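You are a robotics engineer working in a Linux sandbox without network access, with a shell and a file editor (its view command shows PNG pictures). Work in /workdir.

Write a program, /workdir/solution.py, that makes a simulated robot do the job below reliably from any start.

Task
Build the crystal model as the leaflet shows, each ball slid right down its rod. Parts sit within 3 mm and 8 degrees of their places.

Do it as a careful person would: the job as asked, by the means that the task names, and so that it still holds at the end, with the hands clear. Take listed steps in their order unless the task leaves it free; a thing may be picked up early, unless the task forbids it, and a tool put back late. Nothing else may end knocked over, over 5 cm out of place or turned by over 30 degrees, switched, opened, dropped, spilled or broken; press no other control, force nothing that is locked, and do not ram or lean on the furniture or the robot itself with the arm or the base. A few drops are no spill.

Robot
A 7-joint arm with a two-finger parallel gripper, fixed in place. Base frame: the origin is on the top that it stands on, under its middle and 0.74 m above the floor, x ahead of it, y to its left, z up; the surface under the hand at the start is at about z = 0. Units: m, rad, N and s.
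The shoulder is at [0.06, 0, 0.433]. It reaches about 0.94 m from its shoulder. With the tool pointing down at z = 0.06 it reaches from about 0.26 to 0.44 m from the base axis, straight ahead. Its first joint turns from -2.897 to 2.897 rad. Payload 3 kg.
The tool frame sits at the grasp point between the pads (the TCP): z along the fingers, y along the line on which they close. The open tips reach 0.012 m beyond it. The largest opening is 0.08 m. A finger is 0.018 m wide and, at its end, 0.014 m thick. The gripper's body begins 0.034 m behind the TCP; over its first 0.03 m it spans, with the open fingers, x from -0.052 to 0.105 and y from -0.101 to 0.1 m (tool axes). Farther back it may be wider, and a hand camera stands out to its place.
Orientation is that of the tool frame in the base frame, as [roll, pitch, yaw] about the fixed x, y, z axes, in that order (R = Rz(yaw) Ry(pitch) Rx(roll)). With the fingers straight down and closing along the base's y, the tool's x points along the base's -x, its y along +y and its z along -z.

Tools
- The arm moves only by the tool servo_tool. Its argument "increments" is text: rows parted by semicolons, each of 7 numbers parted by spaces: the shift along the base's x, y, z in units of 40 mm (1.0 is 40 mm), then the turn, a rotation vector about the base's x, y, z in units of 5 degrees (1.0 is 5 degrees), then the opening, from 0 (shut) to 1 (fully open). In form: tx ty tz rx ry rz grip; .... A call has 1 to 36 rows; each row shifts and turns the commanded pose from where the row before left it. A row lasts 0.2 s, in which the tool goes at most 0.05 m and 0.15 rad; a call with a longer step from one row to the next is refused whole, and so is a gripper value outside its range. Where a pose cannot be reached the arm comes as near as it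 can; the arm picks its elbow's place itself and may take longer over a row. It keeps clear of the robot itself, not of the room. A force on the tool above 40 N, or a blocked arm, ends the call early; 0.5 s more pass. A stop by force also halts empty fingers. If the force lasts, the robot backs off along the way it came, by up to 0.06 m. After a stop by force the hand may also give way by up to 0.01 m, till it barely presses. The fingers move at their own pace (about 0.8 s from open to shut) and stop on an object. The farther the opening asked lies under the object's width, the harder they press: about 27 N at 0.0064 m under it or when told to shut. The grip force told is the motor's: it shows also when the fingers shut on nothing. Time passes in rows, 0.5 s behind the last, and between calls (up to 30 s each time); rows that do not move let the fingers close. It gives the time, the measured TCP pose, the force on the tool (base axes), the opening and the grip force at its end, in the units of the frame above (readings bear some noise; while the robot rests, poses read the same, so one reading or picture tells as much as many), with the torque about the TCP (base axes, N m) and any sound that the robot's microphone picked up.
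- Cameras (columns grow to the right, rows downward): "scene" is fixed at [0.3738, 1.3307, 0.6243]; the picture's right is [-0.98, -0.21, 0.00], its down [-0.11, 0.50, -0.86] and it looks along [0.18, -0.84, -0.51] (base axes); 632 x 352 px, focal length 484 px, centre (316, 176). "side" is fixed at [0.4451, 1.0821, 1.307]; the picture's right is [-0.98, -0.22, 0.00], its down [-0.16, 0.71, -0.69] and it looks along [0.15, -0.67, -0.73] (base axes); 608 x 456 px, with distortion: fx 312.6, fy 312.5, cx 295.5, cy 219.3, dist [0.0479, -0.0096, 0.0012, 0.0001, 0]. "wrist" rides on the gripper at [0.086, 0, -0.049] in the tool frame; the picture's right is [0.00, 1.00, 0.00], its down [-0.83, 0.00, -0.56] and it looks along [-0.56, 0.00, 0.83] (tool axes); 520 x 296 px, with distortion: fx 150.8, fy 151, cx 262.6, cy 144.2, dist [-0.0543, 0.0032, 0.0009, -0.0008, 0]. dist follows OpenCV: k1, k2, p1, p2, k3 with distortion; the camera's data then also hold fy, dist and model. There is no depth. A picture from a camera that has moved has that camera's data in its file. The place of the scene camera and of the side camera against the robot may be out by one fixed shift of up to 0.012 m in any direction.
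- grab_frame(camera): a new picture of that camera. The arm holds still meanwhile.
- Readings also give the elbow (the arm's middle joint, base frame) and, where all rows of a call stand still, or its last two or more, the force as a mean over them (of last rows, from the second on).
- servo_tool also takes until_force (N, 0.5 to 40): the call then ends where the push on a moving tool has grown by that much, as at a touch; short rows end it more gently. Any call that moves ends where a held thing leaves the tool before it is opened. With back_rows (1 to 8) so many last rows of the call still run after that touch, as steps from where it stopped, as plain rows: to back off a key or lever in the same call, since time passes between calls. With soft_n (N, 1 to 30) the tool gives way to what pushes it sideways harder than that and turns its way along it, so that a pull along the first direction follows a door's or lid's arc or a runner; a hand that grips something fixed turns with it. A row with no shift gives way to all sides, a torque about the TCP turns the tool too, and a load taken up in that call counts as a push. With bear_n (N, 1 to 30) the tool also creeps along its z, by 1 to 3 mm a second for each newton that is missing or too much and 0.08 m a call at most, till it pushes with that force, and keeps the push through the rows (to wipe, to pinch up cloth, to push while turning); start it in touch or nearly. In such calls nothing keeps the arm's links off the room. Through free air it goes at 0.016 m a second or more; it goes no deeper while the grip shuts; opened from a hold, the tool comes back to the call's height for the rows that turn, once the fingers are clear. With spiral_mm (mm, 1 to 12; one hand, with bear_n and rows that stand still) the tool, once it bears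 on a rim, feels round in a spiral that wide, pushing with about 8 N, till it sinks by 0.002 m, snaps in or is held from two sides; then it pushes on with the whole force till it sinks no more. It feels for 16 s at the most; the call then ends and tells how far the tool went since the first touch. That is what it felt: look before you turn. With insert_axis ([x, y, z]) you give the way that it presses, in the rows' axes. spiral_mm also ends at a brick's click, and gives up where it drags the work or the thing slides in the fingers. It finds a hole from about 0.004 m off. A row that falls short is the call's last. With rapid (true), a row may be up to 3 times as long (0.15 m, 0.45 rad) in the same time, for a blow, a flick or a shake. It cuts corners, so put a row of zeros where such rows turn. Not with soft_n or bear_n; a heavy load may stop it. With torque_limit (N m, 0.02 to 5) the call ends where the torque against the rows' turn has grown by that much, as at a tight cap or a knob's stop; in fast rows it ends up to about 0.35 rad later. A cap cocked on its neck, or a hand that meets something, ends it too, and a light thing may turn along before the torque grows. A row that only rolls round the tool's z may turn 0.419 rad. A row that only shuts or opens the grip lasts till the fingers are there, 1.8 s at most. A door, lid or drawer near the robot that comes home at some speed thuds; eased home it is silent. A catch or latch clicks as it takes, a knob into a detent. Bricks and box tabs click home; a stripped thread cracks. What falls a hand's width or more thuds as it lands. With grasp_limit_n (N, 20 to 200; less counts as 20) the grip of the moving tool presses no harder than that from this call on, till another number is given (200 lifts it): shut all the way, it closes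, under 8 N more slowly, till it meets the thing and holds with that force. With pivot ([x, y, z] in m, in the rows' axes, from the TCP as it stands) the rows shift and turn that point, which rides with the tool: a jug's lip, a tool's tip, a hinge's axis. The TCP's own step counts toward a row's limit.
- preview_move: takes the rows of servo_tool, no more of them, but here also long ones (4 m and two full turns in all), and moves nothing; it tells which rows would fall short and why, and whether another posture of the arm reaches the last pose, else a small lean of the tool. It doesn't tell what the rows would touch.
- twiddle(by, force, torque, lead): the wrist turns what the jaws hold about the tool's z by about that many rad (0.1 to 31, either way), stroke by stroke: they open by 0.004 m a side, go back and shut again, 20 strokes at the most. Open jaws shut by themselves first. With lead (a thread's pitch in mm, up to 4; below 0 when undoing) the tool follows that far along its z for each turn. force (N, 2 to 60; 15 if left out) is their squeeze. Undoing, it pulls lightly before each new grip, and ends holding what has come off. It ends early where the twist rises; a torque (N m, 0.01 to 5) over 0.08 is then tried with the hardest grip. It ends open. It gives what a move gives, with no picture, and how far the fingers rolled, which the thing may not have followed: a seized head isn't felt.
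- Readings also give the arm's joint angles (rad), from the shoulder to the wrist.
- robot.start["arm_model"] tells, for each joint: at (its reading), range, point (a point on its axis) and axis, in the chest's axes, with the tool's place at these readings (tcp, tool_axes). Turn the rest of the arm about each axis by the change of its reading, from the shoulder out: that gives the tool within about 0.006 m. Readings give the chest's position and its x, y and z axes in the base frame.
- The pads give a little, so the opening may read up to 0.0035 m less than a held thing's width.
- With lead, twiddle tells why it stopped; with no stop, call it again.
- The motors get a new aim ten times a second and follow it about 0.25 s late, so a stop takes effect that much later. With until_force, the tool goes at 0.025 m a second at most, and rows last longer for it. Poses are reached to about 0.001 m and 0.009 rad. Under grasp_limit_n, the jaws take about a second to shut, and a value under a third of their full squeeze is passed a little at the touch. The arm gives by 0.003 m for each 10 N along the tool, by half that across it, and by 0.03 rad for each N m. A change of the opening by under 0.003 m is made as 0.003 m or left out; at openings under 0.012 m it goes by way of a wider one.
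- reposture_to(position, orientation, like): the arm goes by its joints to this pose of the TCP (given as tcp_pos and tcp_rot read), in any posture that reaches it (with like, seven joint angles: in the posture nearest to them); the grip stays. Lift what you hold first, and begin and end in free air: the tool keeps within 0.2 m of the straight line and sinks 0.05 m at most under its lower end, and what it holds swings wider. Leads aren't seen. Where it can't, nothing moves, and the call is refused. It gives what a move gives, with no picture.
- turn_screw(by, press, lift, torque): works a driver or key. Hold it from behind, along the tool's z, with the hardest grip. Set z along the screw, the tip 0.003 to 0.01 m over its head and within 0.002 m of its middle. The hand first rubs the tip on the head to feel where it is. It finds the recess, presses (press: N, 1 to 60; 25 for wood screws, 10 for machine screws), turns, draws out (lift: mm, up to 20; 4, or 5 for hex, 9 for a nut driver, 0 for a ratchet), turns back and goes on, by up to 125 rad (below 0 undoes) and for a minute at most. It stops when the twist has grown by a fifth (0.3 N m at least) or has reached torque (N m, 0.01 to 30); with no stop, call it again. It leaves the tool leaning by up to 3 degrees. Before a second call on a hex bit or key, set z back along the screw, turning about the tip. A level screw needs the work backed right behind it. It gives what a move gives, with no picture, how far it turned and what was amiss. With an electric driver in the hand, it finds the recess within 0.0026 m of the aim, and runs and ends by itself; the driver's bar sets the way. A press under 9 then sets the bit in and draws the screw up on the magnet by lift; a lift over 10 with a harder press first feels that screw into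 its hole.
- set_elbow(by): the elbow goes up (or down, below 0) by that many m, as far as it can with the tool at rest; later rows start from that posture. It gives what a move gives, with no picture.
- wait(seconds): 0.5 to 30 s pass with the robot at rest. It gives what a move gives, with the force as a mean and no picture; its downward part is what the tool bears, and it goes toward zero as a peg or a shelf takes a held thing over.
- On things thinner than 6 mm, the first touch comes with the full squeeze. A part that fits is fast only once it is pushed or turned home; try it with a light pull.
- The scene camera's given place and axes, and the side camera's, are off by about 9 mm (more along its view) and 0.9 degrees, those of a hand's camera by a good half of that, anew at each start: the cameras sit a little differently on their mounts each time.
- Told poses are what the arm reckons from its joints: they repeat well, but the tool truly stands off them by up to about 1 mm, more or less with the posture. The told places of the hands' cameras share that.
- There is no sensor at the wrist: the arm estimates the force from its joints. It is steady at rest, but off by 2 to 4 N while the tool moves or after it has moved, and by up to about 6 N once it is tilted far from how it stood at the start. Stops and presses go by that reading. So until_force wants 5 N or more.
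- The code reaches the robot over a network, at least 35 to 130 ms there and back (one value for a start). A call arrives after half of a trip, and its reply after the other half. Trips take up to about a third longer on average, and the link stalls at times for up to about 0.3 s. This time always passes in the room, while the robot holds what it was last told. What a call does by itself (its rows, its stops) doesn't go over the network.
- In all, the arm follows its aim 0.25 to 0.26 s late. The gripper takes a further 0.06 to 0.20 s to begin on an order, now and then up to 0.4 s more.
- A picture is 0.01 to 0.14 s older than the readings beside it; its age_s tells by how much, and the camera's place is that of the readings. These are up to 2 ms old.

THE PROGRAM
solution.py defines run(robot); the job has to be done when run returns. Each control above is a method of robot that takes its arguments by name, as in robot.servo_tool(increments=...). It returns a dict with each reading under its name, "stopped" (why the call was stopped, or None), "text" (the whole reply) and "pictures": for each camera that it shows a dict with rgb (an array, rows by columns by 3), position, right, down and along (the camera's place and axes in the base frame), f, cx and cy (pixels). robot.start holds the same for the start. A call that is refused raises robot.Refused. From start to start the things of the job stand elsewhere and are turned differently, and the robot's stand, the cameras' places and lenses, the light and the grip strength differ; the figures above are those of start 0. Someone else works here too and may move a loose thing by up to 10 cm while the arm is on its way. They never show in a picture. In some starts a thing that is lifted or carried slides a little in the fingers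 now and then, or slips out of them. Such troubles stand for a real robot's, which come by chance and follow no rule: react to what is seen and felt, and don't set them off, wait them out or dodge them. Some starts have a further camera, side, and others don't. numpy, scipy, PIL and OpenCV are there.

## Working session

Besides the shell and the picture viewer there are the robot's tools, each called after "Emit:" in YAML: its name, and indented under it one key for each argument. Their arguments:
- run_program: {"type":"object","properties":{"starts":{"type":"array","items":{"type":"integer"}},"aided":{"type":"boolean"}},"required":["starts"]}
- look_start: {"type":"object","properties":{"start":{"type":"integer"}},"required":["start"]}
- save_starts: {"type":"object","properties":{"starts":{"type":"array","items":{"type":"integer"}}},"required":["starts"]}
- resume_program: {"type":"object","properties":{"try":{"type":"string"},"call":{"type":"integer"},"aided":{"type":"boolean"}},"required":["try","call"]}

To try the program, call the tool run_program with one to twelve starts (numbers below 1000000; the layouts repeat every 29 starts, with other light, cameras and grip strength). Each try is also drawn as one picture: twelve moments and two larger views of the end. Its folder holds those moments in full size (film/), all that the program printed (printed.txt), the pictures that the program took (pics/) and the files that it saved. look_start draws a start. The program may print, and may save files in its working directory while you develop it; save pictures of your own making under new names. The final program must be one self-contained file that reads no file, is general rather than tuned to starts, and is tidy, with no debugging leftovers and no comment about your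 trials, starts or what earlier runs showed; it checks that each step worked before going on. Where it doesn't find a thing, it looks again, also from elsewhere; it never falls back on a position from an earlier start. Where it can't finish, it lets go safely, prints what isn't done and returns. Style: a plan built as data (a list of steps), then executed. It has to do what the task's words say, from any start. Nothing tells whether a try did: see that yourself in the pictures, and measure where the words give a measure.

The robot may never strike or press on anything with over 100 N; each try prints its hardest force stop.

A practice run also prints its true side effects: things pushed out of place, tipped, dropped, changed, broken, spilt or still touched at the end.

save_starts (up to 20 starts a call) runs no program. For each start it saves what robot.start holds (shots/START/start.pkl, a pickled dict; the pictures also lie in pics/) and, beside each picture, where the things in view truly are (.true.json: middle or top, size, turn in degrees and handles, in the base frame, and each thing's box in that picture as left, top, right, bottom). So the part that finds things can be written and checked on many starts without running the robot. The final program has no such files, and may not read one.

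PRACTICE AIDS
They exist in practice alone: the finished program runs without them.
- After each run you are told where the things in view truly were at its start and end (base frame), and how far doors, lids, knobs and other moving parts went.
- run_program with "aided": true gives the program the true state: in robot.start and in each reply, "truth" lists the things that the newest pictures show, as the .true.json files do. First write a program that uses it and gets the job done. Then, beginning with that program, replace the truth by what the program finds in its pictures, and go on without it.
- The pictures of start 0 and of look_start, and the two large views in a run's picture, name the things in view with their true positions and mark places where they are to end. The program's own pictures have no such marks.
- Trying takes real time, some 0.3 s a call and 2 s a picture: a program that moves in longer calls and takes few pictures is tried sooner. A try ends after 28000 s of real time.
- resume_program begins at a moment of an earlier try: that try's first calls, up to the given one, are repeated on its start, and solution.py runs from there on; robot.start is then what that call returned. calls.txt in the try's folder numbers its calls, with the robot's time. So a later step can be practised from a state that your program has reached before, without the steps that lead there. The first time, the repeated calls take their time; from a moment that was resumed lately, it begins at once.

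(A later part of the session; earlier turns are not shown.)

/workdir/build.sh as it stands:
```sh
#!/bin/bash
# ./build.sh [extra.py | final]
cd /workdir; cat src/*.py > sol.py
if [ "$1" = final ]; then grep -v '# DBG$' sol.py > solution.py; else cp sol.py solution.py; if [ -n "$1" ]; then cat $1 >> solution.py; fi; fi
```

```bash
cd /workdir && cat src/h_plan.py src/i_job.py
```

```text
# ---------------------------------------------------------------- choosing poses

YAWS = np.radians(np.arange(0, 360, 5))
PICK_TILTS = np.radians(np.arange(0, 41, 5))
TURN_TILTS = np.radians(np.arange(-26, 50, 5))
TRAVEL_HEIGHT = 0.235
COMFORT = 0.008
HOLD_DEPTH = 0.004


def hand_boxes(opening):
    """Rows of (x from, x to, |y| from, |y| to, z from, z to) in the tool frame; the first is a fingertip."""
    gap = opening / 2
    return np.array([[-0.009, 0.009, gap, gap + 0.015, -0.008, 0.012],
                     [-0.0105, 0.0105, gap, gap + 0.021, -0.022, -0.008],
                     [-0.0105, 0.0105, gap, gap + 0.0265, -0.036, -0.022],
                     [-0.022, 0.022, -0.101, 0.101, -0.05, -0.034],
                     [-0.027, 0.027, -0.105, 0.105, -0.07, -0.05],
                     [-0.032, 0.032, -0.105, 0.105, -0.127, -0.07],
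                     [-0.052, -0.025, -0.018, 0.018, -0.085, -0.045],
                     [0.08, 0.108, -0.014, 0.014, -0.075, -0.045],
                     [0.03, 0.09, -0.008, 0.008, -0.11, -0.06],
                     [-0.045, 0.045, -0.095, 0.095, -0.16, -0.1]])


def margin(scene, places, axes, opening, obstacles):
    """How safely the hand can come down to these poses: 1 and more is comfortable, below 0 it touches."""
    shape, places, axes = places.shape[:-1], places.reshape(-1, 3), axes.reshape(-1, 3, 3)
    posture, boxes = posture_for(places, axes), hand_boxes(opening)
    above = posture_for(places * LEVEL + np.maximum(places[:, 2:] + 0.06, TRAVEL_HEIGHT + 0.03) * UP, axes)
    arm = np.stack([places - 0.17 * axes[..., 2], places - HAND_LENGTH * axes[..., 2]]
                   + [posture.wrist + share * (posture.elbow - posture.wrist) for share in (0, 0.15, 0.35, 0.6)], 1)
    obstacles = obstacles[length((obstacles[:, :3] - places.mean(0)) * LEVEL) < 0.3 + np.ptp(places, axis=0).max()]
    local = ((obstacles[:, :3] - places[:, None]) @ axes).astype(np.float32)
    local[..., 1] = np.abs(local[..., 1])
    tall = obstacles[obstacles[:, 2] > 0.07]
    gaps = [(length(arm[:, :, None] - tall[:, :3]) - tall[:, 3] - 0.065).min((1, 2), initial=1.0)]
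    for box in boxes.astype(np.float32):
        outside = np.maximum(box[::2] - local, local - box[1::2])
        gaps.append((length(np.maximum(outside, 0)) + np.minimum(outside.max(-1), 0) - obstacles[:, 3]).min(1))
    for k, box in enumerate(boxes):
        count = int((box[3] - box[2]) / 0.03) + 2
        corners = np.array([[x, sign * y, box[5]] for x in box[:2] for y in np.linspace(*box[2:4], count)
                            for sign in (1, -1)])
        points = places[:, None] + corners @ axes.transpose(0, 2, 1)
        over = (points[..., 2] - scene.chart.at(scene.relief, points)).min(1)
        gaps.append(soften(over * (2.5 if k == 0 else 1)))
    underside = np.concatenate([0.046 * (circle(UP, 8) - UP), [-0.065 * UP]])
    points = arm[:, :, None] + underside
    gaps.append(soften((points[..., 2] - scene.chart.at(scene.relief, points)).min((1, 2))))
    ease = np.minimum(posture.ease, above.ease)
    return np.minimum(np.min(gaps, 0) / COMFORT, np.where(ease > 0, ease, 4 * ease - 1)).reshape(shape)


def soften(gap):
    """The relief is a cautious guess, so a shortfall under it counts for less than a sure touch."""
    return np.where(gap < -0.003, -0.003 + 0.05 * (gap + 0.003), gap)


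def tool_place(part, axes):
    """Where the TCP has to be to take the part with these tool axes."""
    hold = part.centre + (part.kind.hold * part.axis if part.kind.stemmed else 0)
    return hold - (0.003 if part.kind.stemmed else HOLD_DEPTH) * axes[..., 2]


def opening_for(kind):
    return kind.width + (0.014 if kind.stemmed else 0.009)


def insertion(kind):
    """How far a part goes on its rod before the fingers let go."""
    return 0.026 if kind.stemmed else 0.0125


def pick_margins(scene, part, axes):
    return margin(scene, tool_place(part, axes), axes, opening_for(part.kind), scene.obstacles(without=part))


def thread_margins(scene, kind, rod, held_mouth, axes):
    """Margins at the end of threading, for a part whose lower mouth is at `held_mouth` in the tool frame."""
    places = scene.tip(rod) - insertion(kind) * UP - (axes @ held_mouth[..., None])[..., 0]
    return margin(scene, places, axes, opening_for(kind), scene.obstacles(rod=rod))


def choose_pick(scene, parts, rods):
    """The upright part and tool axes that leave most room at the pick and at one of the rods: (margin, part, axes)."""
    kind, axes = parts[0].kind, tool_axes(YAWS[:, None], PICK_TILTS)
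    mouths = (-kind.below * UP - tool_place(Part(kind, np.zeros(3), UP), axes))[..., None, :] @ axes
    at_rod = np.max([thread_margins(scene, kind, rod, mouths[..., 0, :], axes) for rod in rods], (0, 1))
    options = []
    for part in parts:
        room = np.minimum(pick_margins(scene, part, axes), at_rod)
        score = np.minimum(room, 1) + 0.1 * np.minimum(room, 3) - 0.3 * np.abs(PICK_TILTS - np.radians(15))
        best = np.unravel_index(np.argmax(score), score.shape)
        far = 4 * (reach_of(part.centre) - 0.7) * (rods == CENTRE and room[best] > 0.35)
        options.append((score[best] + far, room[best], part, axes[best]))
    return max(options, key=lambda option: option[0])[1:]


def upright_axes(held, yaws):
    """Tool axes, turned about the vertical by `yaws`, with which the held part stands upright."""
    level = tool_axes(0.0, 0.0)
    return turn(yaws[:, None] * UP) @ turn_onto(level @ held.axis, UP) @ level


def choose_rod(scene, held, rods):
    """The rod and tool axes with most room and a good view of the base: (margin, rod, axes)."""
    axes, options = upright_axes(held, YAWS), []
    for rod in rods:
        room = thread_margins(scene, held.kind, rod, held.mouth, axes)
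        inward = unit((scene.tip(0) - scene.tip(rod)) * LEVEL)
        score = np.minimum(room, 1) + 0.1 * np.minimum(room, 2) + 0.08 * axes[..., 0] @ inward
        options.append((score.max(), room[np.argmax(score)], rod, axes[np.argmax(score)]))
    return max(options, key=lambda option: option[0])[1:]


def free_spots(scene, part):
    """Places on the bare bench, well within reach and away from everything else."""
    points, room = scene.chart.points[::8, ::8].reshape(-1, 3), scene.room[::8, ::8].ravel()
    for other in scene.parts:
        if other is not part:
            room = np.minimum(room, length((points - other.centre) * LEVEL) - 0.025)
    score = np.minimum(room, 0.06) - np.maximum(np.abs(reach_of(points) - 0.64) - 0.09, 0)
    score -= 0.02 * length(points - part.centre)
    best = np.argsort(-score)[:20]
    return points[best[score[best] > score.max() - 0.02]]


def set_down_margins(scene, part, held, spots, axes):
    """Margins (spot, axes) for putting a held part on the bench, and the TCP's places for it."""
    axis = axes @ held.axis if held.axis is not None else heading(np.zeros(len(axes)))
    height = np.where(np.abs(axis[:, 2]) > 0.9, part.kind.below, part.kind.radius) + 0.0015
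    places = spots[:, None] + height[:, None] * UP - axes @ held.centre
    axes = np.broadcast_to(axes, places.shape + (3,))
    return margin(scene, places, axes, opening_for(part.kind), scene.obstacles(without=part)), places


def choose_carry(scene, part):
    """Tool axes to take a part as it is to a handier spot: (margin, axes, place to set down, axes there)."""
    spots, yaws = free_spots(scene, part), YAWS[::2]
    axes = tool_axes(yaws[:, None], PICK_TILTS)
    at_pick = np.minimum(pick_margins(scene, part, axes), 1)
    plain = Part(part.kind, HOLD_DEPTH * UP, None)
    onward = np.ones((len(spots), len(yaws)))
    if not part.upright:
        turning = [set_down_margins(scene, part, plain, spots, tool_axes(yaws, tilt))[0] for tilt in TURN_TILTS[[0, -1]]]
        onward = np.minimum(turning[0], turning[1].max())
        onward = np.maximum(onward, np.roll(onward, len(yaws) // 2, 1))
    options = []
    for k in np.argsort(-(at_pick - 0.1 * PICK_TILTS), axis=None)[:12]:
        pick = axes.reshape(-1, 3, 3)[k]
        held, turned = part.within(tool_place(part, pick), pick), turn(yaws[:, None] * UP) @ pick
        room, places = set_down_margins(scene, part, held, spots, turned)
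        lie = 0 if part.axis is None else round(np.arctan2(part.axis[1], part.axis[0]) / yaws[1])
        room = np.minimum(np.minimum(room, np.roll(onward, -lie, 1)), at_pick.ravel()[k] + 0.01 * room)
        spot, yaw = np.unravel_index(np.argmax(room), room.shape)
        options.append((room[spot, yaw], pick, places[spot, yaw], turned[yaw]))
    return max(options, key=lambda option: option[0])


def choose_turn(scene, part):
    """Tool axes to take a lying part and stand it up, in the form of choose_carry."""
    spots, yaws = free_spots(scene, part), YAWS[::2]
    options = [(-np.inf, None, None, None)]
    for yaw in np.arctan2(part.axis[1], part.axis[0]) + np.array([0, np.pi]):
        for tilt, room in zip(TURN_TILTS, pick_margins(scene, part, tool_axes(yaw, TURN_TILTS))):
            pick = tool_axes(yaw, tilt)
            held = part.within(tool_place(part, pick), pick)
            for end in (held.axis, -held.axis):
                wanted = np.arctan2(end[0], -end[2])
                reached = np.clip(wanted, TURN_TILTS[0], TURN_TILTS[-1])
                if room > 0 and abs(wanted - reached) < np.radians(18):
                    turned = tool_axes(yaws, reached)
                    there, places = set_down_margins(scene, part, held, spots, turned)
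                    spot, k = np.unravel_index(np.argmax(there), there.shape)
                    score = min(room, there[spot, k], 0.8) - 0.5 * abs(wanted - reached)
                    options.append((score, pick, places[spot, k], turned[k]))
    return max(options, key=lambda option: option[0])


# ---------------------------------------------------------------- the work

# (reach, bearing from the work's middle, height, camera's side from outward, tilt), angles in degrees
SURVEY = [(0.55, 0, 0.42, -180, 0), (0.62, -22, 0.33, -205, 10), (0.62, 22, 0.33, -155, 10),
          (0.70, 22, 0.28, -75, 20), (0.70, -22, 0.28, -85, 15), (0.73, -22, 0.28, 0, 25),
          (0.70, 0, 0.30, 0, 25), (0.73, 24, 0.28, 5, 25)]
# Shifts (camera's side, closing line) of the aim at one try after another to get on a rod.
FEELERS = [(0, 0), (0, 0), (0.001, 0), (-0.001, 0), (0, 0.001), (0, -0.001), (0.002, 0), (-0.002, 0)]


class Trouble(Exception):
    """Things aren't as they were thought to be; a new look at the bench may help."""


class GivenUp(Exception):
    """The job can't go on."""


class Builder:
    def __init__(self, robot):
        self.robot, self.arm, self.mount, self.scene = robot, Arm(robot), Mount(robot.start), Scene()
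        self.held = None
        self.middle = None

    # -- looking

    def look(self):
        reply = self.robot.grab_frame(camera="wrist")
        view = View(reply["pictures"]["wrist"], self.mount)
        self.truth = reply.get("truth", [])  # DBG
        self.shots = getattr(self, "shots", 0) + 1  # DBG
        return view

    def true(self, part):  # DBG
        near = [t for t in self.truth if t["name"] == part.kind.name]  # DBG
        if near:  # DBG
            shift = (part.kind.above - part.kind.below) / 2 * (UP if part.axis is None else part.axis)  # DBG
            t = min(near, key=lambda t: length(t["centre"] - part.centre - shift))  # DBG
            return "true err %s tilt %s" % (np.round((part.centre + shift - t["centre"]) * 1000, 1), t["tilt"])  # DBG
        return ""  # DBG

    def find_work(self):
        """The bearing of the work: between the red and the green balls."""
        first = bearing(self.arm.place)
        for angle in (first, 0, 1, -1, 2, -2):
            self.travel(polar(0.5, angle, 0.42), tool_axes(angle + np.pi, 0.0))
            view = self.look()
            seen = [[bearing(s.at_height(0.022)) for s in find_balls(view, colour) if reach_of(s.at_height(0.022)) > 0.55]
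                    for colour in ("red", "green")]
            if min(map(len, seen)) >= 2:
                return (np.median(seen[0]) + np.median(seen[1])) / 2
        raise GivenUp("the kit wasn't found")

    def survey(self):
        """Looks the bench over from all round and finds everything anew."""
        first = self.scene.chart is None
        if self.middle is None:
            self.middle = self.find_work()
        for shift in (0, 0.2, -0.2):
            views = []
            for reach, side, height, yaw, tilt in SURVEY:
                angle = self.middle + shift + np.radians(side)
                self.travel(polar(reach, angle, height), tool_axes(angle + np.radians(yaw), np.radians(tilt)))
                views.append(self.look())
            sightings = [seen for view in views for colour, height in (("red", 0.02), ("green", 0.023), ("blue", 0.04))
                         for seen in find_balls(view, colour, height)]
            if (not first or calibrate(self.mount, sightings)) and self.scene.map(views, sightings):
                note("survey", self.mount.error, [p.kind.name[0] + ("" if p.upright else "?") for p in self.scene.parts], len(self.scene.trays))  # DBG
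                self.middle = bearing(self.scene.base_place)
                return
        raise GivenUp("the model's base wasn't found")

    def look_round(self, part):
        """Looks at a ball from several sides, low and close, to tell how its bore lies."""
        views, out = [], bearing(part.centre)
        for yaw in np.radians([-180, -120, -60, 0]) + out:
            axes = tool_axes(yaw, np.radians([-10, 0, 10, 20])[:, None] + np.zeros(5))
            places = part.centre + np.linspace(0, 0.06, 5)[:, None] * heading(yaw) + 0.05 * UP
            for rise in (0, 0.04, 0.08, 0.14):
                room = margin(self.scene, np.broadcast_to(places + rise * UP, (4, 5, 3)), axes, self.arm.opening,
                              self.scene.obstacles())
                if room.max() > 1:
                    tilt, far = np.unravel_index(np.argmax((room > 1) * (10 - np.abs(np.arange(5) - 2))), room.shape)
                    self.travel(places[far] + rise * UP, axes[tilt, far])
                    self.descend(places[far] + rise * UP)
                    views.append(self.look())
                    break
        seen = [s for s in (sight(view, part.centre, part.kind.colour, 5.0) for view in views) if s]
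        if not seen:
            raise Trouble(f"a {part.kind.name} has gone")
        found = identify(part.kind.colour, triangulate(seen), views)
        part.kind, part.centre, part.axis = found.kind, found.centre, found.axis

    # -- moving

    def clear_height(self):
        return TRAVEL_HEIGHT + (length(self.held.centre) + self.held.kind.below if self.held else 0.015)

    def rise(self):
        aim = self.arm.aim[0]
        if aim[2] < self.clear_height() - 0.001 and not self.arm.line(aim * LEVEL + self.clear_height() * UP):
            raise Trouble("the way up was blocked")

    def travel(self, place, axes):
        """Goes over the rods to a place above this one."""
        self.rise()
        if not self.arm.swing(place * LEVEL + max(place[2], self.clear_height()) * UP, axes):
            raise Trouble("the arm was stopped on its way")
        self.arm.rest()

    def descend(self, place, axes=None, gently=False):
        limits = {"speed": 0.025, "until_force": 9} if gently else {"speed": 0.1}
        if not self.arm.line(place, axes, rest=3, **limits):
            raise Trouble("the way down was blocked")

    # -- handling

    def holding(self):
        return -0.0055 < self.arm.width - self.held.kind.width < 0.003

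    def take(self, part, axes, room):
        """Picks a part up; it is measured twice on the way down."""
        kind = part.kind
        self.travel(tool_place(part, axes), axes)
        high = self.look()
        if not self.scene.unchanged(high, part.centre):
            raise Trouble("the parts have been moved")
        self.arm.opening = opening_for(kind)
        self.descend(tool_place(part, axes) + 0.035 * UP, gently=room < 0.6)
        low = self.look()
        seen = [s for s in (sight(view, part.centre, kind.colour, 4.0) for view in (high, low)) if s]
        if not seen or seen[-1].view is not low or length(triangulate(seen) - part.centre) > 0.006:
            raise Trouble(f"the {kind.name} isn't where it was")
        note("  low", (triangulate(seen) - part.centre) * 1000, (seen[-1].centre - part.centre) * 1000, [round(float(s.support), 2) for s in seen], "#", self.shots)  # DBG
        part.centre = triangulate(seen)
        note("   ", self.true(part), "axis", np.degrees(bore_axis(low, kind, part.centre, UP) @ tool_axes(np.arctan2(axes[1, 0], axes[0, 0]), 0.0))[:2])  # DBG
        place = tool_place(part, axes)
        self.arm.line(place + 0.026 * UP, speed=0.04)
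        if not self.arm.line(place, speed=0.025, rest=2, until_force=8) and length(self.arm.place - place) > 0.004:
            raise Trouble(f"the fingers met something beside the {kind.name}")
        note("    at", (self.arm.place - place) * 1000, self.arm.reply["stopped"] or "")  # DBG
        self.held = part.within(self.arm.place, self.arm.axes)
        self.arm.grip(0.0)
        if not self.holding():
            self.held = None
            self.arm.grip(opening_for(kind))
            raise Trouble(f"the {kind.name} wasn't caught")
        self.scene.parts.remove(part)
        self.arm.line(self.arm.aim[0] + 0.024 * UP, speed=0.04)
        note("    got", self.arm.width, self.arm.force, self.arm.reply["stopped"] or "")  # DBG

    def check_held(self, view):
        """Measures the part in the hand anew; gives how far its lower end has shifted."""
        before = self.held
        now = examine(view, before) if self.holding() else None
        if now is None:
            raise Trouble(f"the {before.kind.name} has slipped")
        self.held = now
        note("   held", now.centre * 1000, "moved", (now.centre - before.centre) * 1000, "lean", np.degrees((view.tool_axes @ now.axis)[:2] @ unit(view.tool_axes[:2, :2].T).T).round(1) if now.axis is not None else None, self.true(now.moved(view.tool_place, view.tool_axes)), "#", self.shots)  # DBG
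        return length(now.mouth - before.mouth) if now.axis is not None else 0.0

    def let_go(self):
        self.arm.grip(opening_for(self.held.kind) + 0.001)
        self.held = None

    def shift(self, part, room, axes, place, turned):
        """Takes a part and sets it down on the bench."""
        note("shift", part.kind.name, part.centre, part.axis, room, place, np.degrees(np.arcsin([axes[2, 0], turned[2, 0]])))  # DBG
        self.take(part, axes, room)
        self.travel(place, turned)
        self.check_held(self.look())
        self.descend(place + 0.02 * UP, gently=room < 0.6)
        self.arm.line(place, speed=0.02, rest=1, until_force=6)
        put = self.held.moved(self.arm.place, self.arm.axes)
        self.let_go()
        self.arm.rest(1.0)
        self.arm.line(self.arm.aim[0] + 0.03 * UP, speed=0.04)
        self.scene.parts.append(put)
        self.look_round(put)
        note("   put", put.centre, put.axis, self.true(put))  # DBG

    def fetch(self, step, rods):
        """Gets an upright part of the step's kind into the hand, held so that it can go on one of the rods."""
        for _ in range(6):
            parts = [part for part in self.scene.parts if part.kind is step.kind]
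            if not parts:
                raise Trouble(f"no {step.kind.name} is in sight")
            upright = [part for part in parts if part.upright]
            if upright:
                room, part, axes = choose_pick(self.scene, upright, rods)
                note("pick", step.kind.name, part.centre, "r", reach_of(part.centre), "room", room, "tilt", np.degrees(np.arcsin(axes[2, 0])), "t", self.arm.reply["time_s"])  # DBG
                if room < 0.45:
                    carry = choose_carry(self.scene, part)
                    if carry[0] > room + 0.1:
                        self.shift(part, *carry)
                        continue
                return self.take(part, axes, room)
            part = parts[0]
            self.look_round(part)
            if not part.upright:
                move = choose_turn(self.scene, part) if part.axis is not None else (-np.inf,)
                self.shift(part, *(move if move[0] > 0.25 else choose_carry(self.scene, part)))
        raise Trouble(f"the {step.kind.name} couldn't be stood up")

    def over_rod(self, rod, axes):
        """The pose in which the held part's lower end is on the rod's tip."""
        lean = axes @ self.held.axis
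        if angle_between(lean, UP) > np.radians(2 if self.held.kind.stemmed else 4):
            axes = turn_onto(lean, UP) @ axes
        return self.scene.tip(rod) - axes @ self.held.mouth, axes

    def approach(self, rods):
        """Brings the held part over one of the rods; gives the rod and the view from there."""
        for _ in range(4):
            room, rod, axes = choose_rod(self.scene, self.held, rods)
            note("  rod", rod, room)  # DBG
            self.travel(*self.over_rod(rod, axes))
            view = self.look()
            self.check_held(view)
            if not self.scene.refit_base([view], self.held):
                self.survey()
                continue
            axes = self.over_rod(rod, axes)[1]
            if thread_margins(self.scene, self.held.kind, rod, self.held.mouth, axes) > min(room, 1) - 0.25:
                return rod, view
        raise Trouble("no clear way to the rod was found")

    def thread(self, rods):
        """Lowers the held part on to one of the rods and lets it slide; gives the rod."""
        rod, high = self.approach(rods)
        depth = insertion(self.held.kind)
        for feeler in FEELERS:
            place, axes = self.over_rod(rod, self.arm.aim[1])
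            self.descend(place + 0.012 * UP, axes)
            view = self.look()
            self.check_held(view)
            if not self.scene.refit_base([high, view], self.held):
                raise Trouble("the base has been moved")
            place, axes = self.over_rod(rod, axes)
            place = place + unit(axes[:, :2].T * LEVEL).T @ feeler
            self.arm.line(place + 0.003 * UP, axes, speed=0.02, rest=1)
            note("    over", (self.arm.place - place) * 1000)  # DBG
            self.arm.line(place - depth * UP, speed=0.015, until_force=6)
            sunk = place[2] - self.arm.place[2]
            note("    in", (self.arm.place - place) * 1000, self.arm.force, self.arm.reply["stopped"] or "")  # DBG
            moved = self.check_held(self.look())
            if sunk > 0.65 * depth and moved < 0.004:
                self.let_go()
                return rod
            note("    RETRY")  # DBG
            self.arm.line(self.arm.aim[0] + (sunk + 0.01) * UP, speed=0.03)
        raise Trouble("the part wouldn't go on its rod")

    def seated(self, rod, step):
        """Whether the part is seen right down its rod."""
        wanted = self.scene.on_rod(rod, step)
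        self.arm.line(self.arm.aim[0] + 0.04 * UP, speed=0.08, rest=2)
        for k in range(5):
            if k:
                yaw = bearing(wanted.centre) - k * np.pi / 2 + np.pi / 4
                self.travel(wanted.centre + 0.03 * heading(yaw), tool_axes(yaw, 0.0))
            seen = sight(self.look(), wanted.centre, step.kind.colour)
            note("  seat", k, seen and ((seen.centre - wanted.centre) * 1000, round(float(seen.miss(wanted.centre)) * 1000, 1), seen.support), self.true(wanted), "#", self.shots)  # DBG
            if seen and seen.miss(wanted.centre) < 0.003 and length(seen.centre - wanted.centre) < 0.008:
                return True
        return False

    def do(self, step):
        """Puts one part on the model."""
        rods = tuple(rod for rod in step.rods if step not in self.scene.stacks[rod])
        for _ in range(6):
            try:
                if self.held is None:
                    self.fetch(step, rods)
                rod = self.thread(rods)
                if not self.seated(rod, step):
                    raise Trouble(f"the {step.kind.name} isn't down its rod")
                self.scene.stacks[rod].append(step)
                return
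            except Trouble as trouble:
                print(f"Looking again: {trouble}.")
                note("TROUBLE", trouble, self.arm.reply["stopped"], self.arm.width, self.arm.reply["time_s"], "#", self.shots)  # DBG
                if self.held and not self.holding():
                    self.held = None
                self.survey()
        raise GivenUp(f"the {step.kind.name} couldn't be put on {step.where}")


def run(robot):
    builder, done = Builder(robot), 0
    try:
        builder.survey()
        for step in PLAN:
            builder.do(step)
            done += 1
        builder.rise()
        print("The model is built.")
    except (GivenUp, Trouble, robot.Refused) as reason:
        print(f"Stopped: {reason}. Not done:", "; ".join(f"{s.kind.name} on {s.where}" for s in PLAN[done:]))
```

```bash
cd /workdir && ./build.sh && python -c "import sol"
```

```text
(no output)
```

Emit:
run_program:
  starts: [2]
  aided: true

```text
start 2: the program ran to its end; ended at 1109 s after 787 calls; force stops 0; side effects: none; picture: runs/008_start2/film.png
truly, at the start (base frame, m): crystal model base middle [0.666, 0.097, 0.088], turned -103.0 degrees; long-stemmed green ball middle [0.706, -0.238, 0.063], turned 95.0 degrees; plain green ball middle [0.772, -0.232, 0.025], turned 95.0 degrees; long-stemmed green ball middle [0.701, -0.18, 0.063], turned 95.0 degrees; plain green ball middle [0.767, -0.174, 0.025], turned 95.0 degrees; long-stemmed green ball middle [0.696, -0.122, 0.063], turned 95.0 degrees; plain green ball middle [0.761, -0.116, 0.025], turned 95.0 degrees; long-stemmed green ball middle [0.69, -0.065, 0.063], turned 95.0 degrees; plain green ball middle [0.756, -0.058, 0.025], turned 95.0 degrees; red ball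 middle [0.632, 0.28, 0.013], turned -163.0 degrees; red ball middle [0.687, 0.368, 0.021], turned 115.0 degrees; red ball middle [0.639, 0.456, 0.013], turned -33.0 degrees; red ball middle [0.776, 0.263, 0.021], turned 90.0 degrees; red ball middle [0.776, 0.321, 0.021], turned 90.0 degrees; red ball middle [0.776, 0.379, 0.021], turned 90.0 degrees; two-stemmed blue ball middle [0.71, 0.321, 0.05], turned 90.0 degrees
truly, at the end (base frame, m): crystal model base middle [0.665, 0.097, 0.088], turned -103.0 degrees; long-stemmed green ball middle [0.731, 0.138, 0.076], turned -144.0 degrees; plain green ball middle [0.599, 0.056, 0.148], turned 107.0 degrees; long-stemmed green ball middle [0.6, 0.055, 0.076], turned 107.0 degrees; plain green ball middle [0.625, 0.163, 0.148], turned -22.0 degrees; long-stemmed green ball middle [0.706, 0.031, 0.076], turned 145.0 degrees; plain green ball middle [0.731, 0.138, 0.148], turned -123.0 degrees; long-stemmed green ball middle [0.624, 0.163, 0.076], turned -88.0 degrees; plain green ball middle [0.707, 0.031, 0.148], turned 149.0 degrees; red ball middle [0.719, 0.084, 0.093], turned 53.0 degrees; red ball middle [0.652, 0.043, 0.093], turned -18.0 degrees; red ball middle [0.678, 0.151, 0.093], turned 136.0 degrees; red ball middle [0.665, 0.097, 0.038], turned 78.0 degrees; red ball middle [0.665, 0.097, 0.147], turned 136.0 degrees; red ball middle [0.611, 0.109, 0.093], turned -8.0 degrees; two-stemmed blue ball middle [0.665, 0.097, 0.093], turned 69.0 degrees
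Looking again: the red ball isn't where it was.
Looking again: the part wouldn't go on its rod.
Looking again: the fingers met something beside the long-stemmed green ball.
Looking again: the part wouldn't go on its rod.
The model is built.
```

View /workdir/runs/008_start2/film.png

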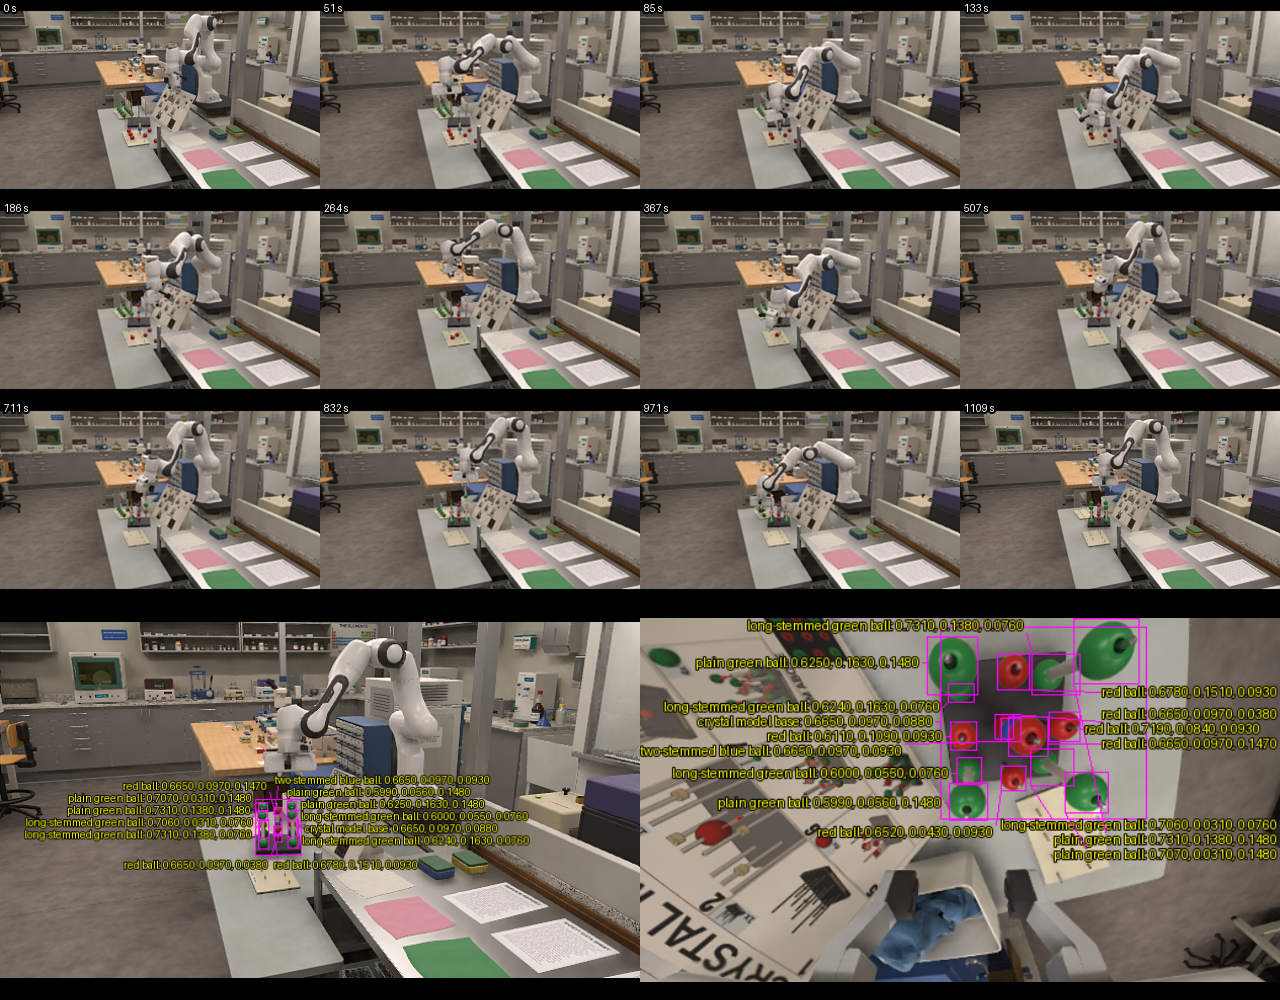

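```bash
cd /workdir && ls runs/008_start2 && grep -v -e '^   id' -e '^   support' runs/008_start2/notes.txt | cut -c1-170 | head -150
```

```text
calls.txt
film
film.png
notes.txt
pics
printed.txt
solution.py
   base [-0.3364 -0.836  -1.0416] 0.786
survey [-0.0003 -0.0059  0.0026  0.0051  0.0091 -0.0065] ['r', 'r', 'p', 'r', 'r', 'r', 'p', 'p', 'p', 'r', 'l', 'l', 'l', 'l', 't'] 2
pick red ball [0.7763 0.2639 0.0215] r 0.763 room 1.082 tilt 15.000 t 32.900
  low [-0.3635  0.0098  1.5739] [-0.3208 -1.4326 -0.2618] [1.0, 1.0] # 11
    true err [-0.1  0.9  2.1] tilt 0 axis [-4.2608 -0.4555]
    at [-0.0262  0.2213 -0.158 ] 
    got 0.028 [1.  2.  1.8] 
  rod 0 2.507
   held [-0.5531  0.31    4.2775] moved [-0.3946  0.288   0.4868] lean [-6.  -0.3] true err [-0.5 -0.4  0.3] tilt 0 # 12
   base [-1.314  -0.5389  0.8361] 0.853
   held [-0.4978  0.3455  4.2444] moved [ 0.0553  0.0355 -0.0332] lean [-0.4 -0.5] true err [-0.7 -0.5  0.3] tilt 6 # 13
   base [ 0.3081 -0.2501 -0.1519] 0.888
    over [-0.3274  0.6864  3.0856]
    in [  1.3726   0.7864 -11.9144] [3.5 2.9 3.1] 
   held [-0.3688  0.3264  4.189 ] moved [ 0.129  -0.0192 -0.0553] lean [-0.7  0.1] true err [-0.3  0.2  0.2] tilt 6 # 14
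  seat 0 (array([-0.7313, -1.4987, -4.9586]), 0.4, 0.984375) true err [ 0.  -0.1 -0.4] tilt 0 # 15
pick two-stemmed blue ball [0.7102 0.3223 0.0494] r 0.726 room 3.259 tilt 15.000 t 75.000
  low [-1.0671 -0.2665  2.2241] [-0.6834 -1.6068 -0.0271] [0.52, 0.72] # 17
    true err [-0.9  1.   1.6] tilt 0 axis [ 1.1848 -0.722 ]
    at [ 0.0684 -0.5739  0.0626] 
    got 0.013 [-0.2  0.1  0.9] 
  rod 0 2.377
   held [-8.5049  0.4534 32.8966] moved [-1.5918  0.454   1.6637] lean [ 1.4 -0.7] true err [-1.3 -0.1 -0.2] tilt 0 # 18
   base [-0.0962  0.5516  0.5923] 0.931
   held [-8.4076  0.4105 32.7834] moved [ 0.0973 -0.0429 -0.1132] lean [ 1.6 -0.7] true err [-0.4 -0.4  0.1] tilt 0 # 19
   base [ 0.0892 -0.2217  0.0637] 0.908
    over [0.2984 0.1596 2.8735]
    in [  0.3984  -0.6404 -25.6265] [1.2 0.4 3.8] 
   held [-8.6597  0.4369 33.0117] moved [-0.2521  0.0264  0.2282] lean [ 1.4 -0.7] true err [-0.8 -0.3 -0.6] tilt 1 # 20
  seat 0 (array([ -0.7434,  -3.4709, -13.0996]), 0.6, 0.5625) true err [-0.   0.2  0.3] tilt 0 # 21
  seat 1 (array([-2.987 ,  3.1482, -8.6028]), 1.0, 0.5625) true err [-0.   0.2  0.3] tilt 0 # 22
  seat 2 (array([ 3.4105,  3.7312, -7.411 ]), 0.7, 0.484375) true err [-0.   0.2  0.3] tilt 0 # 23
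  seat 3 (array([ 2.9943, -2.7163, -6.9596]), 0.5, 0.578125) true err [-0.   0.2  0.3] tilt 0 # 24
  seat 4 (array([0.2749, 1.4404, 1.3759]), 0.8, 0.578125) true err [-0.   0.2  0.3] tilt 0 # 25
pick red ball [0.7762 0.322  0.0218] r 0.785 room 1.160 tilt 15.000 t 126.200
  low [-1.1905 -0.9996  0.5613] [-2.2097 -1.7399 -1.0486] [1.0, 1.0] # 27
    true err [-0.   0.   1.3] tilt 0 axis [-5.1301  0.4943]
    at [-0.3707  0.1813  0.8063] 
    got 0.028 [0.  0.6 0.3] 
  rod 0 2.585
   held [1.1125 0.2681 5.1017] moved [ 1.0994 -0.0755  0.2633] lean [-6.  -1.5] true err [-1.1 -0.3  0.8] tilt 0 # 28
   base [ 0.1907 -0.1305 -0.0306] 0.856
   held [1.0726 0.2697 5.1168] moved [-0.04    0.0016  0.0151] lean [-0.6  0.4] true err [-0.3  0.   0.2] tilt 6 # 29
   base [-0.0584 -0.2432 -0.5177] 0.876
    over [-0.0296  0.0601  2.561 ]
    in [ 0.7704 -0.0399 -1.939 ] [-0.2  2.4  0.9] stopped in row 5: the force on the tool changed by as much as was asked; the commanded pose now lies on the row's line, 
   held [1.0877 0.276  5.1103] moved [ 0.0151  0.0063 -0.0065] lean [-2.5  0.2] true err [-0.5  0.2  0.1] tilt 3 # 30
    RETRY
   held [1.1097 0.2713 5.1055] moved [ 0.022  -0.0047 -0.0048] lean [-2.6  0. ] true err [-0.4 -0.4  0.6] tilt 4 # 31
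   base [-0.0893 -0.0404  0.0682] 0.858
    over [-0.3565 -0.0039  2.5307]
    in [ 0.0435  0.4961 -1.7693] [0.7 0.3 0.6] stopped in row 5: the force on the tool changed by as much as was asked; the commanded pose now lies on the row's line, as 
   held [1.0644 0.2713 5.1162] moved [-0.0453  0.      0.0107] lean [-3.1  0.1] true err [-0.3  0.1  0.3] tilt 2 # 32
    RETRY
   held [1.1743 0.2875 5.0619] moved [ 0.1099  0.0162 -0.0543] lean [-2.9  0.7] true err [-0.4 -0.2  0.4] tilt 3 # 33
   base [-0.0533  0.0811  0.0528] 0.869
    over [-0.7183 -0.516   2.4466]
    in [ 0.8817  0.284  -4.0534] [3.1 1.4 1. ] stopped in row 5: the force on the tool changed by as much as was asked; the commanded pose now lies on the row's line, as 
   held [1.0365 0.2856 5.1199] moved [-0.1378 -0.0019  0.0579] lean [-3.   0.5] true err [-0.5 -0.3  0.2] tilt 2 # 34
    RETRY
   held [1.1349 0.2654 5.0922] moved [ 0.0984 -0.0203 -0.0277] lean [-3.1  1.2] true err [-0.2 -0.1 -0.2] tilt 1 # 35
   base [ 0.2156 -0.0832 -0.1146] 0.880
    over [-1.3727 -0.2348  2.9156]
    in [-1.4727 -0.7348  0.4156] [0.1 0.4 1.2] stopped in row 3: the force on the tool changed by as much as was asked; the commanded pose now lies on the row's line, as 
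   no mouth 0.000
   held [1.1108 0.2943 4.9098] moved [-0.0241  0.0289 -0.1824] lean [-3.1  1.3] true err [-1.  -0.4 -0.1] tilt 8 # 36
    RETRY
   no mouth 0.000
   held [1.2172 0.2763 4.8597] moved [ 0.1065 -0.018  -0.0501] lean [-3.1  1.3] true err [-0.4 -0.4  0.8] tilt 8 # 37
   base [-0.2837  0.1828  0.1387] 0.896
    over [-0.061   0.033   3.1196]
    in [  0.139    0.433  -12.1804] [1.7 1.1 2.3] 
   no mouth 0.000
   held [1.0792 0.287  4.9237] moved [-0.138   0.0107  0.064 ] lean [-3.1  1.2] true err [-0.4 -0.7 -0.1] tilt 8 # 38
  seat 0 (array([-0.3616,  0.1517, -0.6084]), 0.5, 0.953125) true err [-0.2 -0.2  0.9] tilt 0 # 39
pick red ball [0.6388 0.457  0.0144] r 0.738 room 0.869 tilt 5.000 t 181.300
  low [-0.2501 -0.2416 -0.2313] [ 0.8002 -1.2471 -1.6571] [1.0, 1.0] # 41
    true err [-0.4  0.8  1.1] tilt 0 axis [-5.6714  0.3164]
    at [ 0.463   0.1736 -0.0101] 
    got 0.028 [ 1.   1.6 -0.5] 
  rod 1 0.869
   no mouth 0.000
   held [0.4421 0.3543 3.3036] moved [ 0.2163  0.8109 -0.7023] lean [-0.1  0.1] true err [-0.  -0.5  0.1] tilt 1 # 42
   base [ 0.8012  0.8554 -0.539 ] 0.914
   no mouth 0.000
   held [0.3231 0.329  3.468 ] moved [-0.1189 -0.0253  0.1643] lean [-0.1  0.1] true err [-1.1  0.2 -0.1] tilt 1 # 43
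   base [-0.4524 -0.3417 -0.0342] 0.912
    over [ 0.0358 -0.1593  2.9275]
    in [ 0.2358 -1.0593 -8.9725] [ 3.5 -2.1 -0.4] stopped in row 6: the force on the tool changed by as much as was asked; the commanded pose now lies on the row's line, 
   no mouth 0.000
   held [0.2408 0.3036 3.543 ] moved [-0.0823 -0.0254  0.0751] lean [-0.2  0.2] true err [ 0.1 -0.   0.6] tilt 4 # 44
  seat 0 (array([ 0.0808,  0.6796, -0.0188]), 0.6, 0.953125) true err [-0.2 -0.1 -0.6] tilt 0 # 45
pick red ball [0.6318 0.2813 0.0134] r 0.637 room 0.852 tilt 5.000 t 213.000
  low [-0.3338 -0.6093  0.4993] [-1.0458 -0.8038 -0.2142] [1.0, 1.0] # 47
    true err [-0.5  0.7  0.8] tilt 180 axis [-5.9511  1.1779]
    at [ 0.1942  0.0025 -0.1341] 
    got 0.029 [-1.2  1.1  0.5] 
  rod 4 0.856
   no mouth 0.000
   held [1.6834 0.1903 3.9917] moved [1.8641 0.1813 0.1421] lean [ 0.  -0.1] true err [-0.2  0.1  0.3] tilt 180 # 48
   base [ 0.5083 -0.2339  0.0567] 0.916
   no mouth 0.000
   held [1.709  0.2142 4.0022] moved [0.0256 0.0239 0.0105] lean [ 0.  -0.1] true err [ 0.1 -0.2  0.3] tilt 180 # 49
   base [-0.4796 -0.2838 -0.0187] 0.905
    over [-0.0874  0.1468  2.6176]
    in [ -0.5874   0.0468 -12.5824] [1.4 1.4 2.9] 
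   no mouth 0.000
   held [1.8997 0.2175 3.8758] moved [ 0.1907  0.0033 -0.1264] lean [-0.  -0.1] true err [-0.6 -0.6  0.5] tilt 179 # 50
  seat 0 (array([ 0.4661,  0.1676, -0.1875]), 0.3, 0.9375) true err [-0.   0.2 -0.5] tilt 180 # 51
pick red ball [0.687  0.3691 0.0218] r 0.728 room 0.854 tilt 5.000 t 243.500
TROUBLE the red ball isn't where it was None 0.040 253.600 # 53
   base [-0.79   -0.7801 -1.1071] 0.819
survey [-0.0003 -0.0059  0.0026  0.0051  0.0091 -0.0065] ['r', 'r?', 'p', 'p', 'p', 'p', 'l', 'l', 'l', 'l'] 2
pick red ball [0.7747 0.3801 0.0221] r 0.809 room 0.536 tilt 15.000 t 287.100
  low [ 0.1407 -0.243   0.1516] [-0.4967 -0.7856 -0.9186] [1.0, 0.98] # 63
    true err [-0.2  0.8  1.2] tilt 0 axis [-6.3686  0.7492]
    at [-0.1525 -0.0047 -0.6808] 
    got 0.028 [-0.1  0.1  0.2] 
  rod 3 0.488
   held [1.3531 0.2759 3.6034] moved [1.0545 0.1911 0.2258] lean [-6.5 -1.5] true err [-0.3 -0.1 -0.3] tilt 0 # 64
   base [-0.218  -0.2169  1.1265] 0.957
  rod 2 0.786
   held [1.8074 0.3141 3.3643] moved [ 0.4543  0.0382 -0.2391] lean [-0.1  2.5] true err [-0.4 -0.2 -0.2] tilt 6 # 65
   base [ 0.6171 -0.2037 -0.2416] 0.970
   held [1.7465 0.3096 3.4516] moved [-0.0608 -0.0045  0.0872] lean [-0.5  2.2] true err [-0.   0.1  0.5] tilt 6 # 66
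   base [-0.4929 -0.3376 -0.2036] 0.928
    over [-0.1386  0.2692  3.4919]
    in [-0.0386 -0.8308 -1.3081] [-0.1  0.9  1. ] stopped in row 4: the force on the tool changed by as much as was asked; the commanded pose now lies on the row's line, 
   no mouth 0.000
   held [1.7758 0.253  3.5291] moved [ 0.0293 -0.0566  0.0776] lean [-0.6  2.2] true err [ 0.2 -0.3  0.6] tilt 3 # 67
    RETRY
   no mouth 0.038
   held [1.7545 0.2946 3.5226] moved [-0.0213  0.0416 -0.0065] lean [-0.5  2.2] true err [-0.2 -0.1  0.3] tilt 3 # 68
   base [0.013  0.0343 0.1151] 0.940
    over [0.2171 1.36   4.2072]
    in [ 0.5171 -0.54   -9.9928] [ 1.4 -3.1  5.6] 
   no mouth 0.000
   held [1.8089 0.2469 3.5205] moved [ 0.0545 -0.0478 -0.0021] lean [-0.3  2.4] true err [-0.7  0.1 -0.1] tilt 8 # 69
  seat 0 (array([-0.9247,  0.3321, -0.499 ]), 0.8, 0.984375) true err [-0.   0.5 -0.4] tilt 0 # 70
shift red ball [0.7363 0.3467 0.0235] [ 0.5844 -0.1136  0.8035] 0.800 [0.6146 0.3559 0.0183] [-1.     35.5381]
  low [-0.3797  0.7496 -0.2932] [-1.5967  0.7674 -1.31  ] [1.0, 1.0] # 76
    true err [-0.1  1.4  1.2] tilt 39 axis [30.3154  9.9349]
    at [ 0.0593  0.4984 -0.1673] 
    got 0.028 [-0.1  0.4  1.3] 
   held [1.5606 0.2411 4.0671] moved [ 1.5218 -0.2534  0.2343] lean [2.2 2.7] true err [-0.8 -0.5  0.4] tilt 3 # 77
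   put [0.613  0.3597 0.0139] [0. 0. 1.] true err [-0.   0.7  0.9] tilt 0
pick red ball [0.613  0.3597 0.0139] r 0.660 room 0.866 tilt 5.000 t 445.600
  low [-0.5657 -0.0529 -0.505 ] [-0.7458 -0.2144 -0.6893] [1.0, 1.0] # 83
    true err [-0.6  0.7  0.4] tilt 0 axis [-5.8262  1.2665]
    at [-0.3456  0.3448  0.1179] 
```

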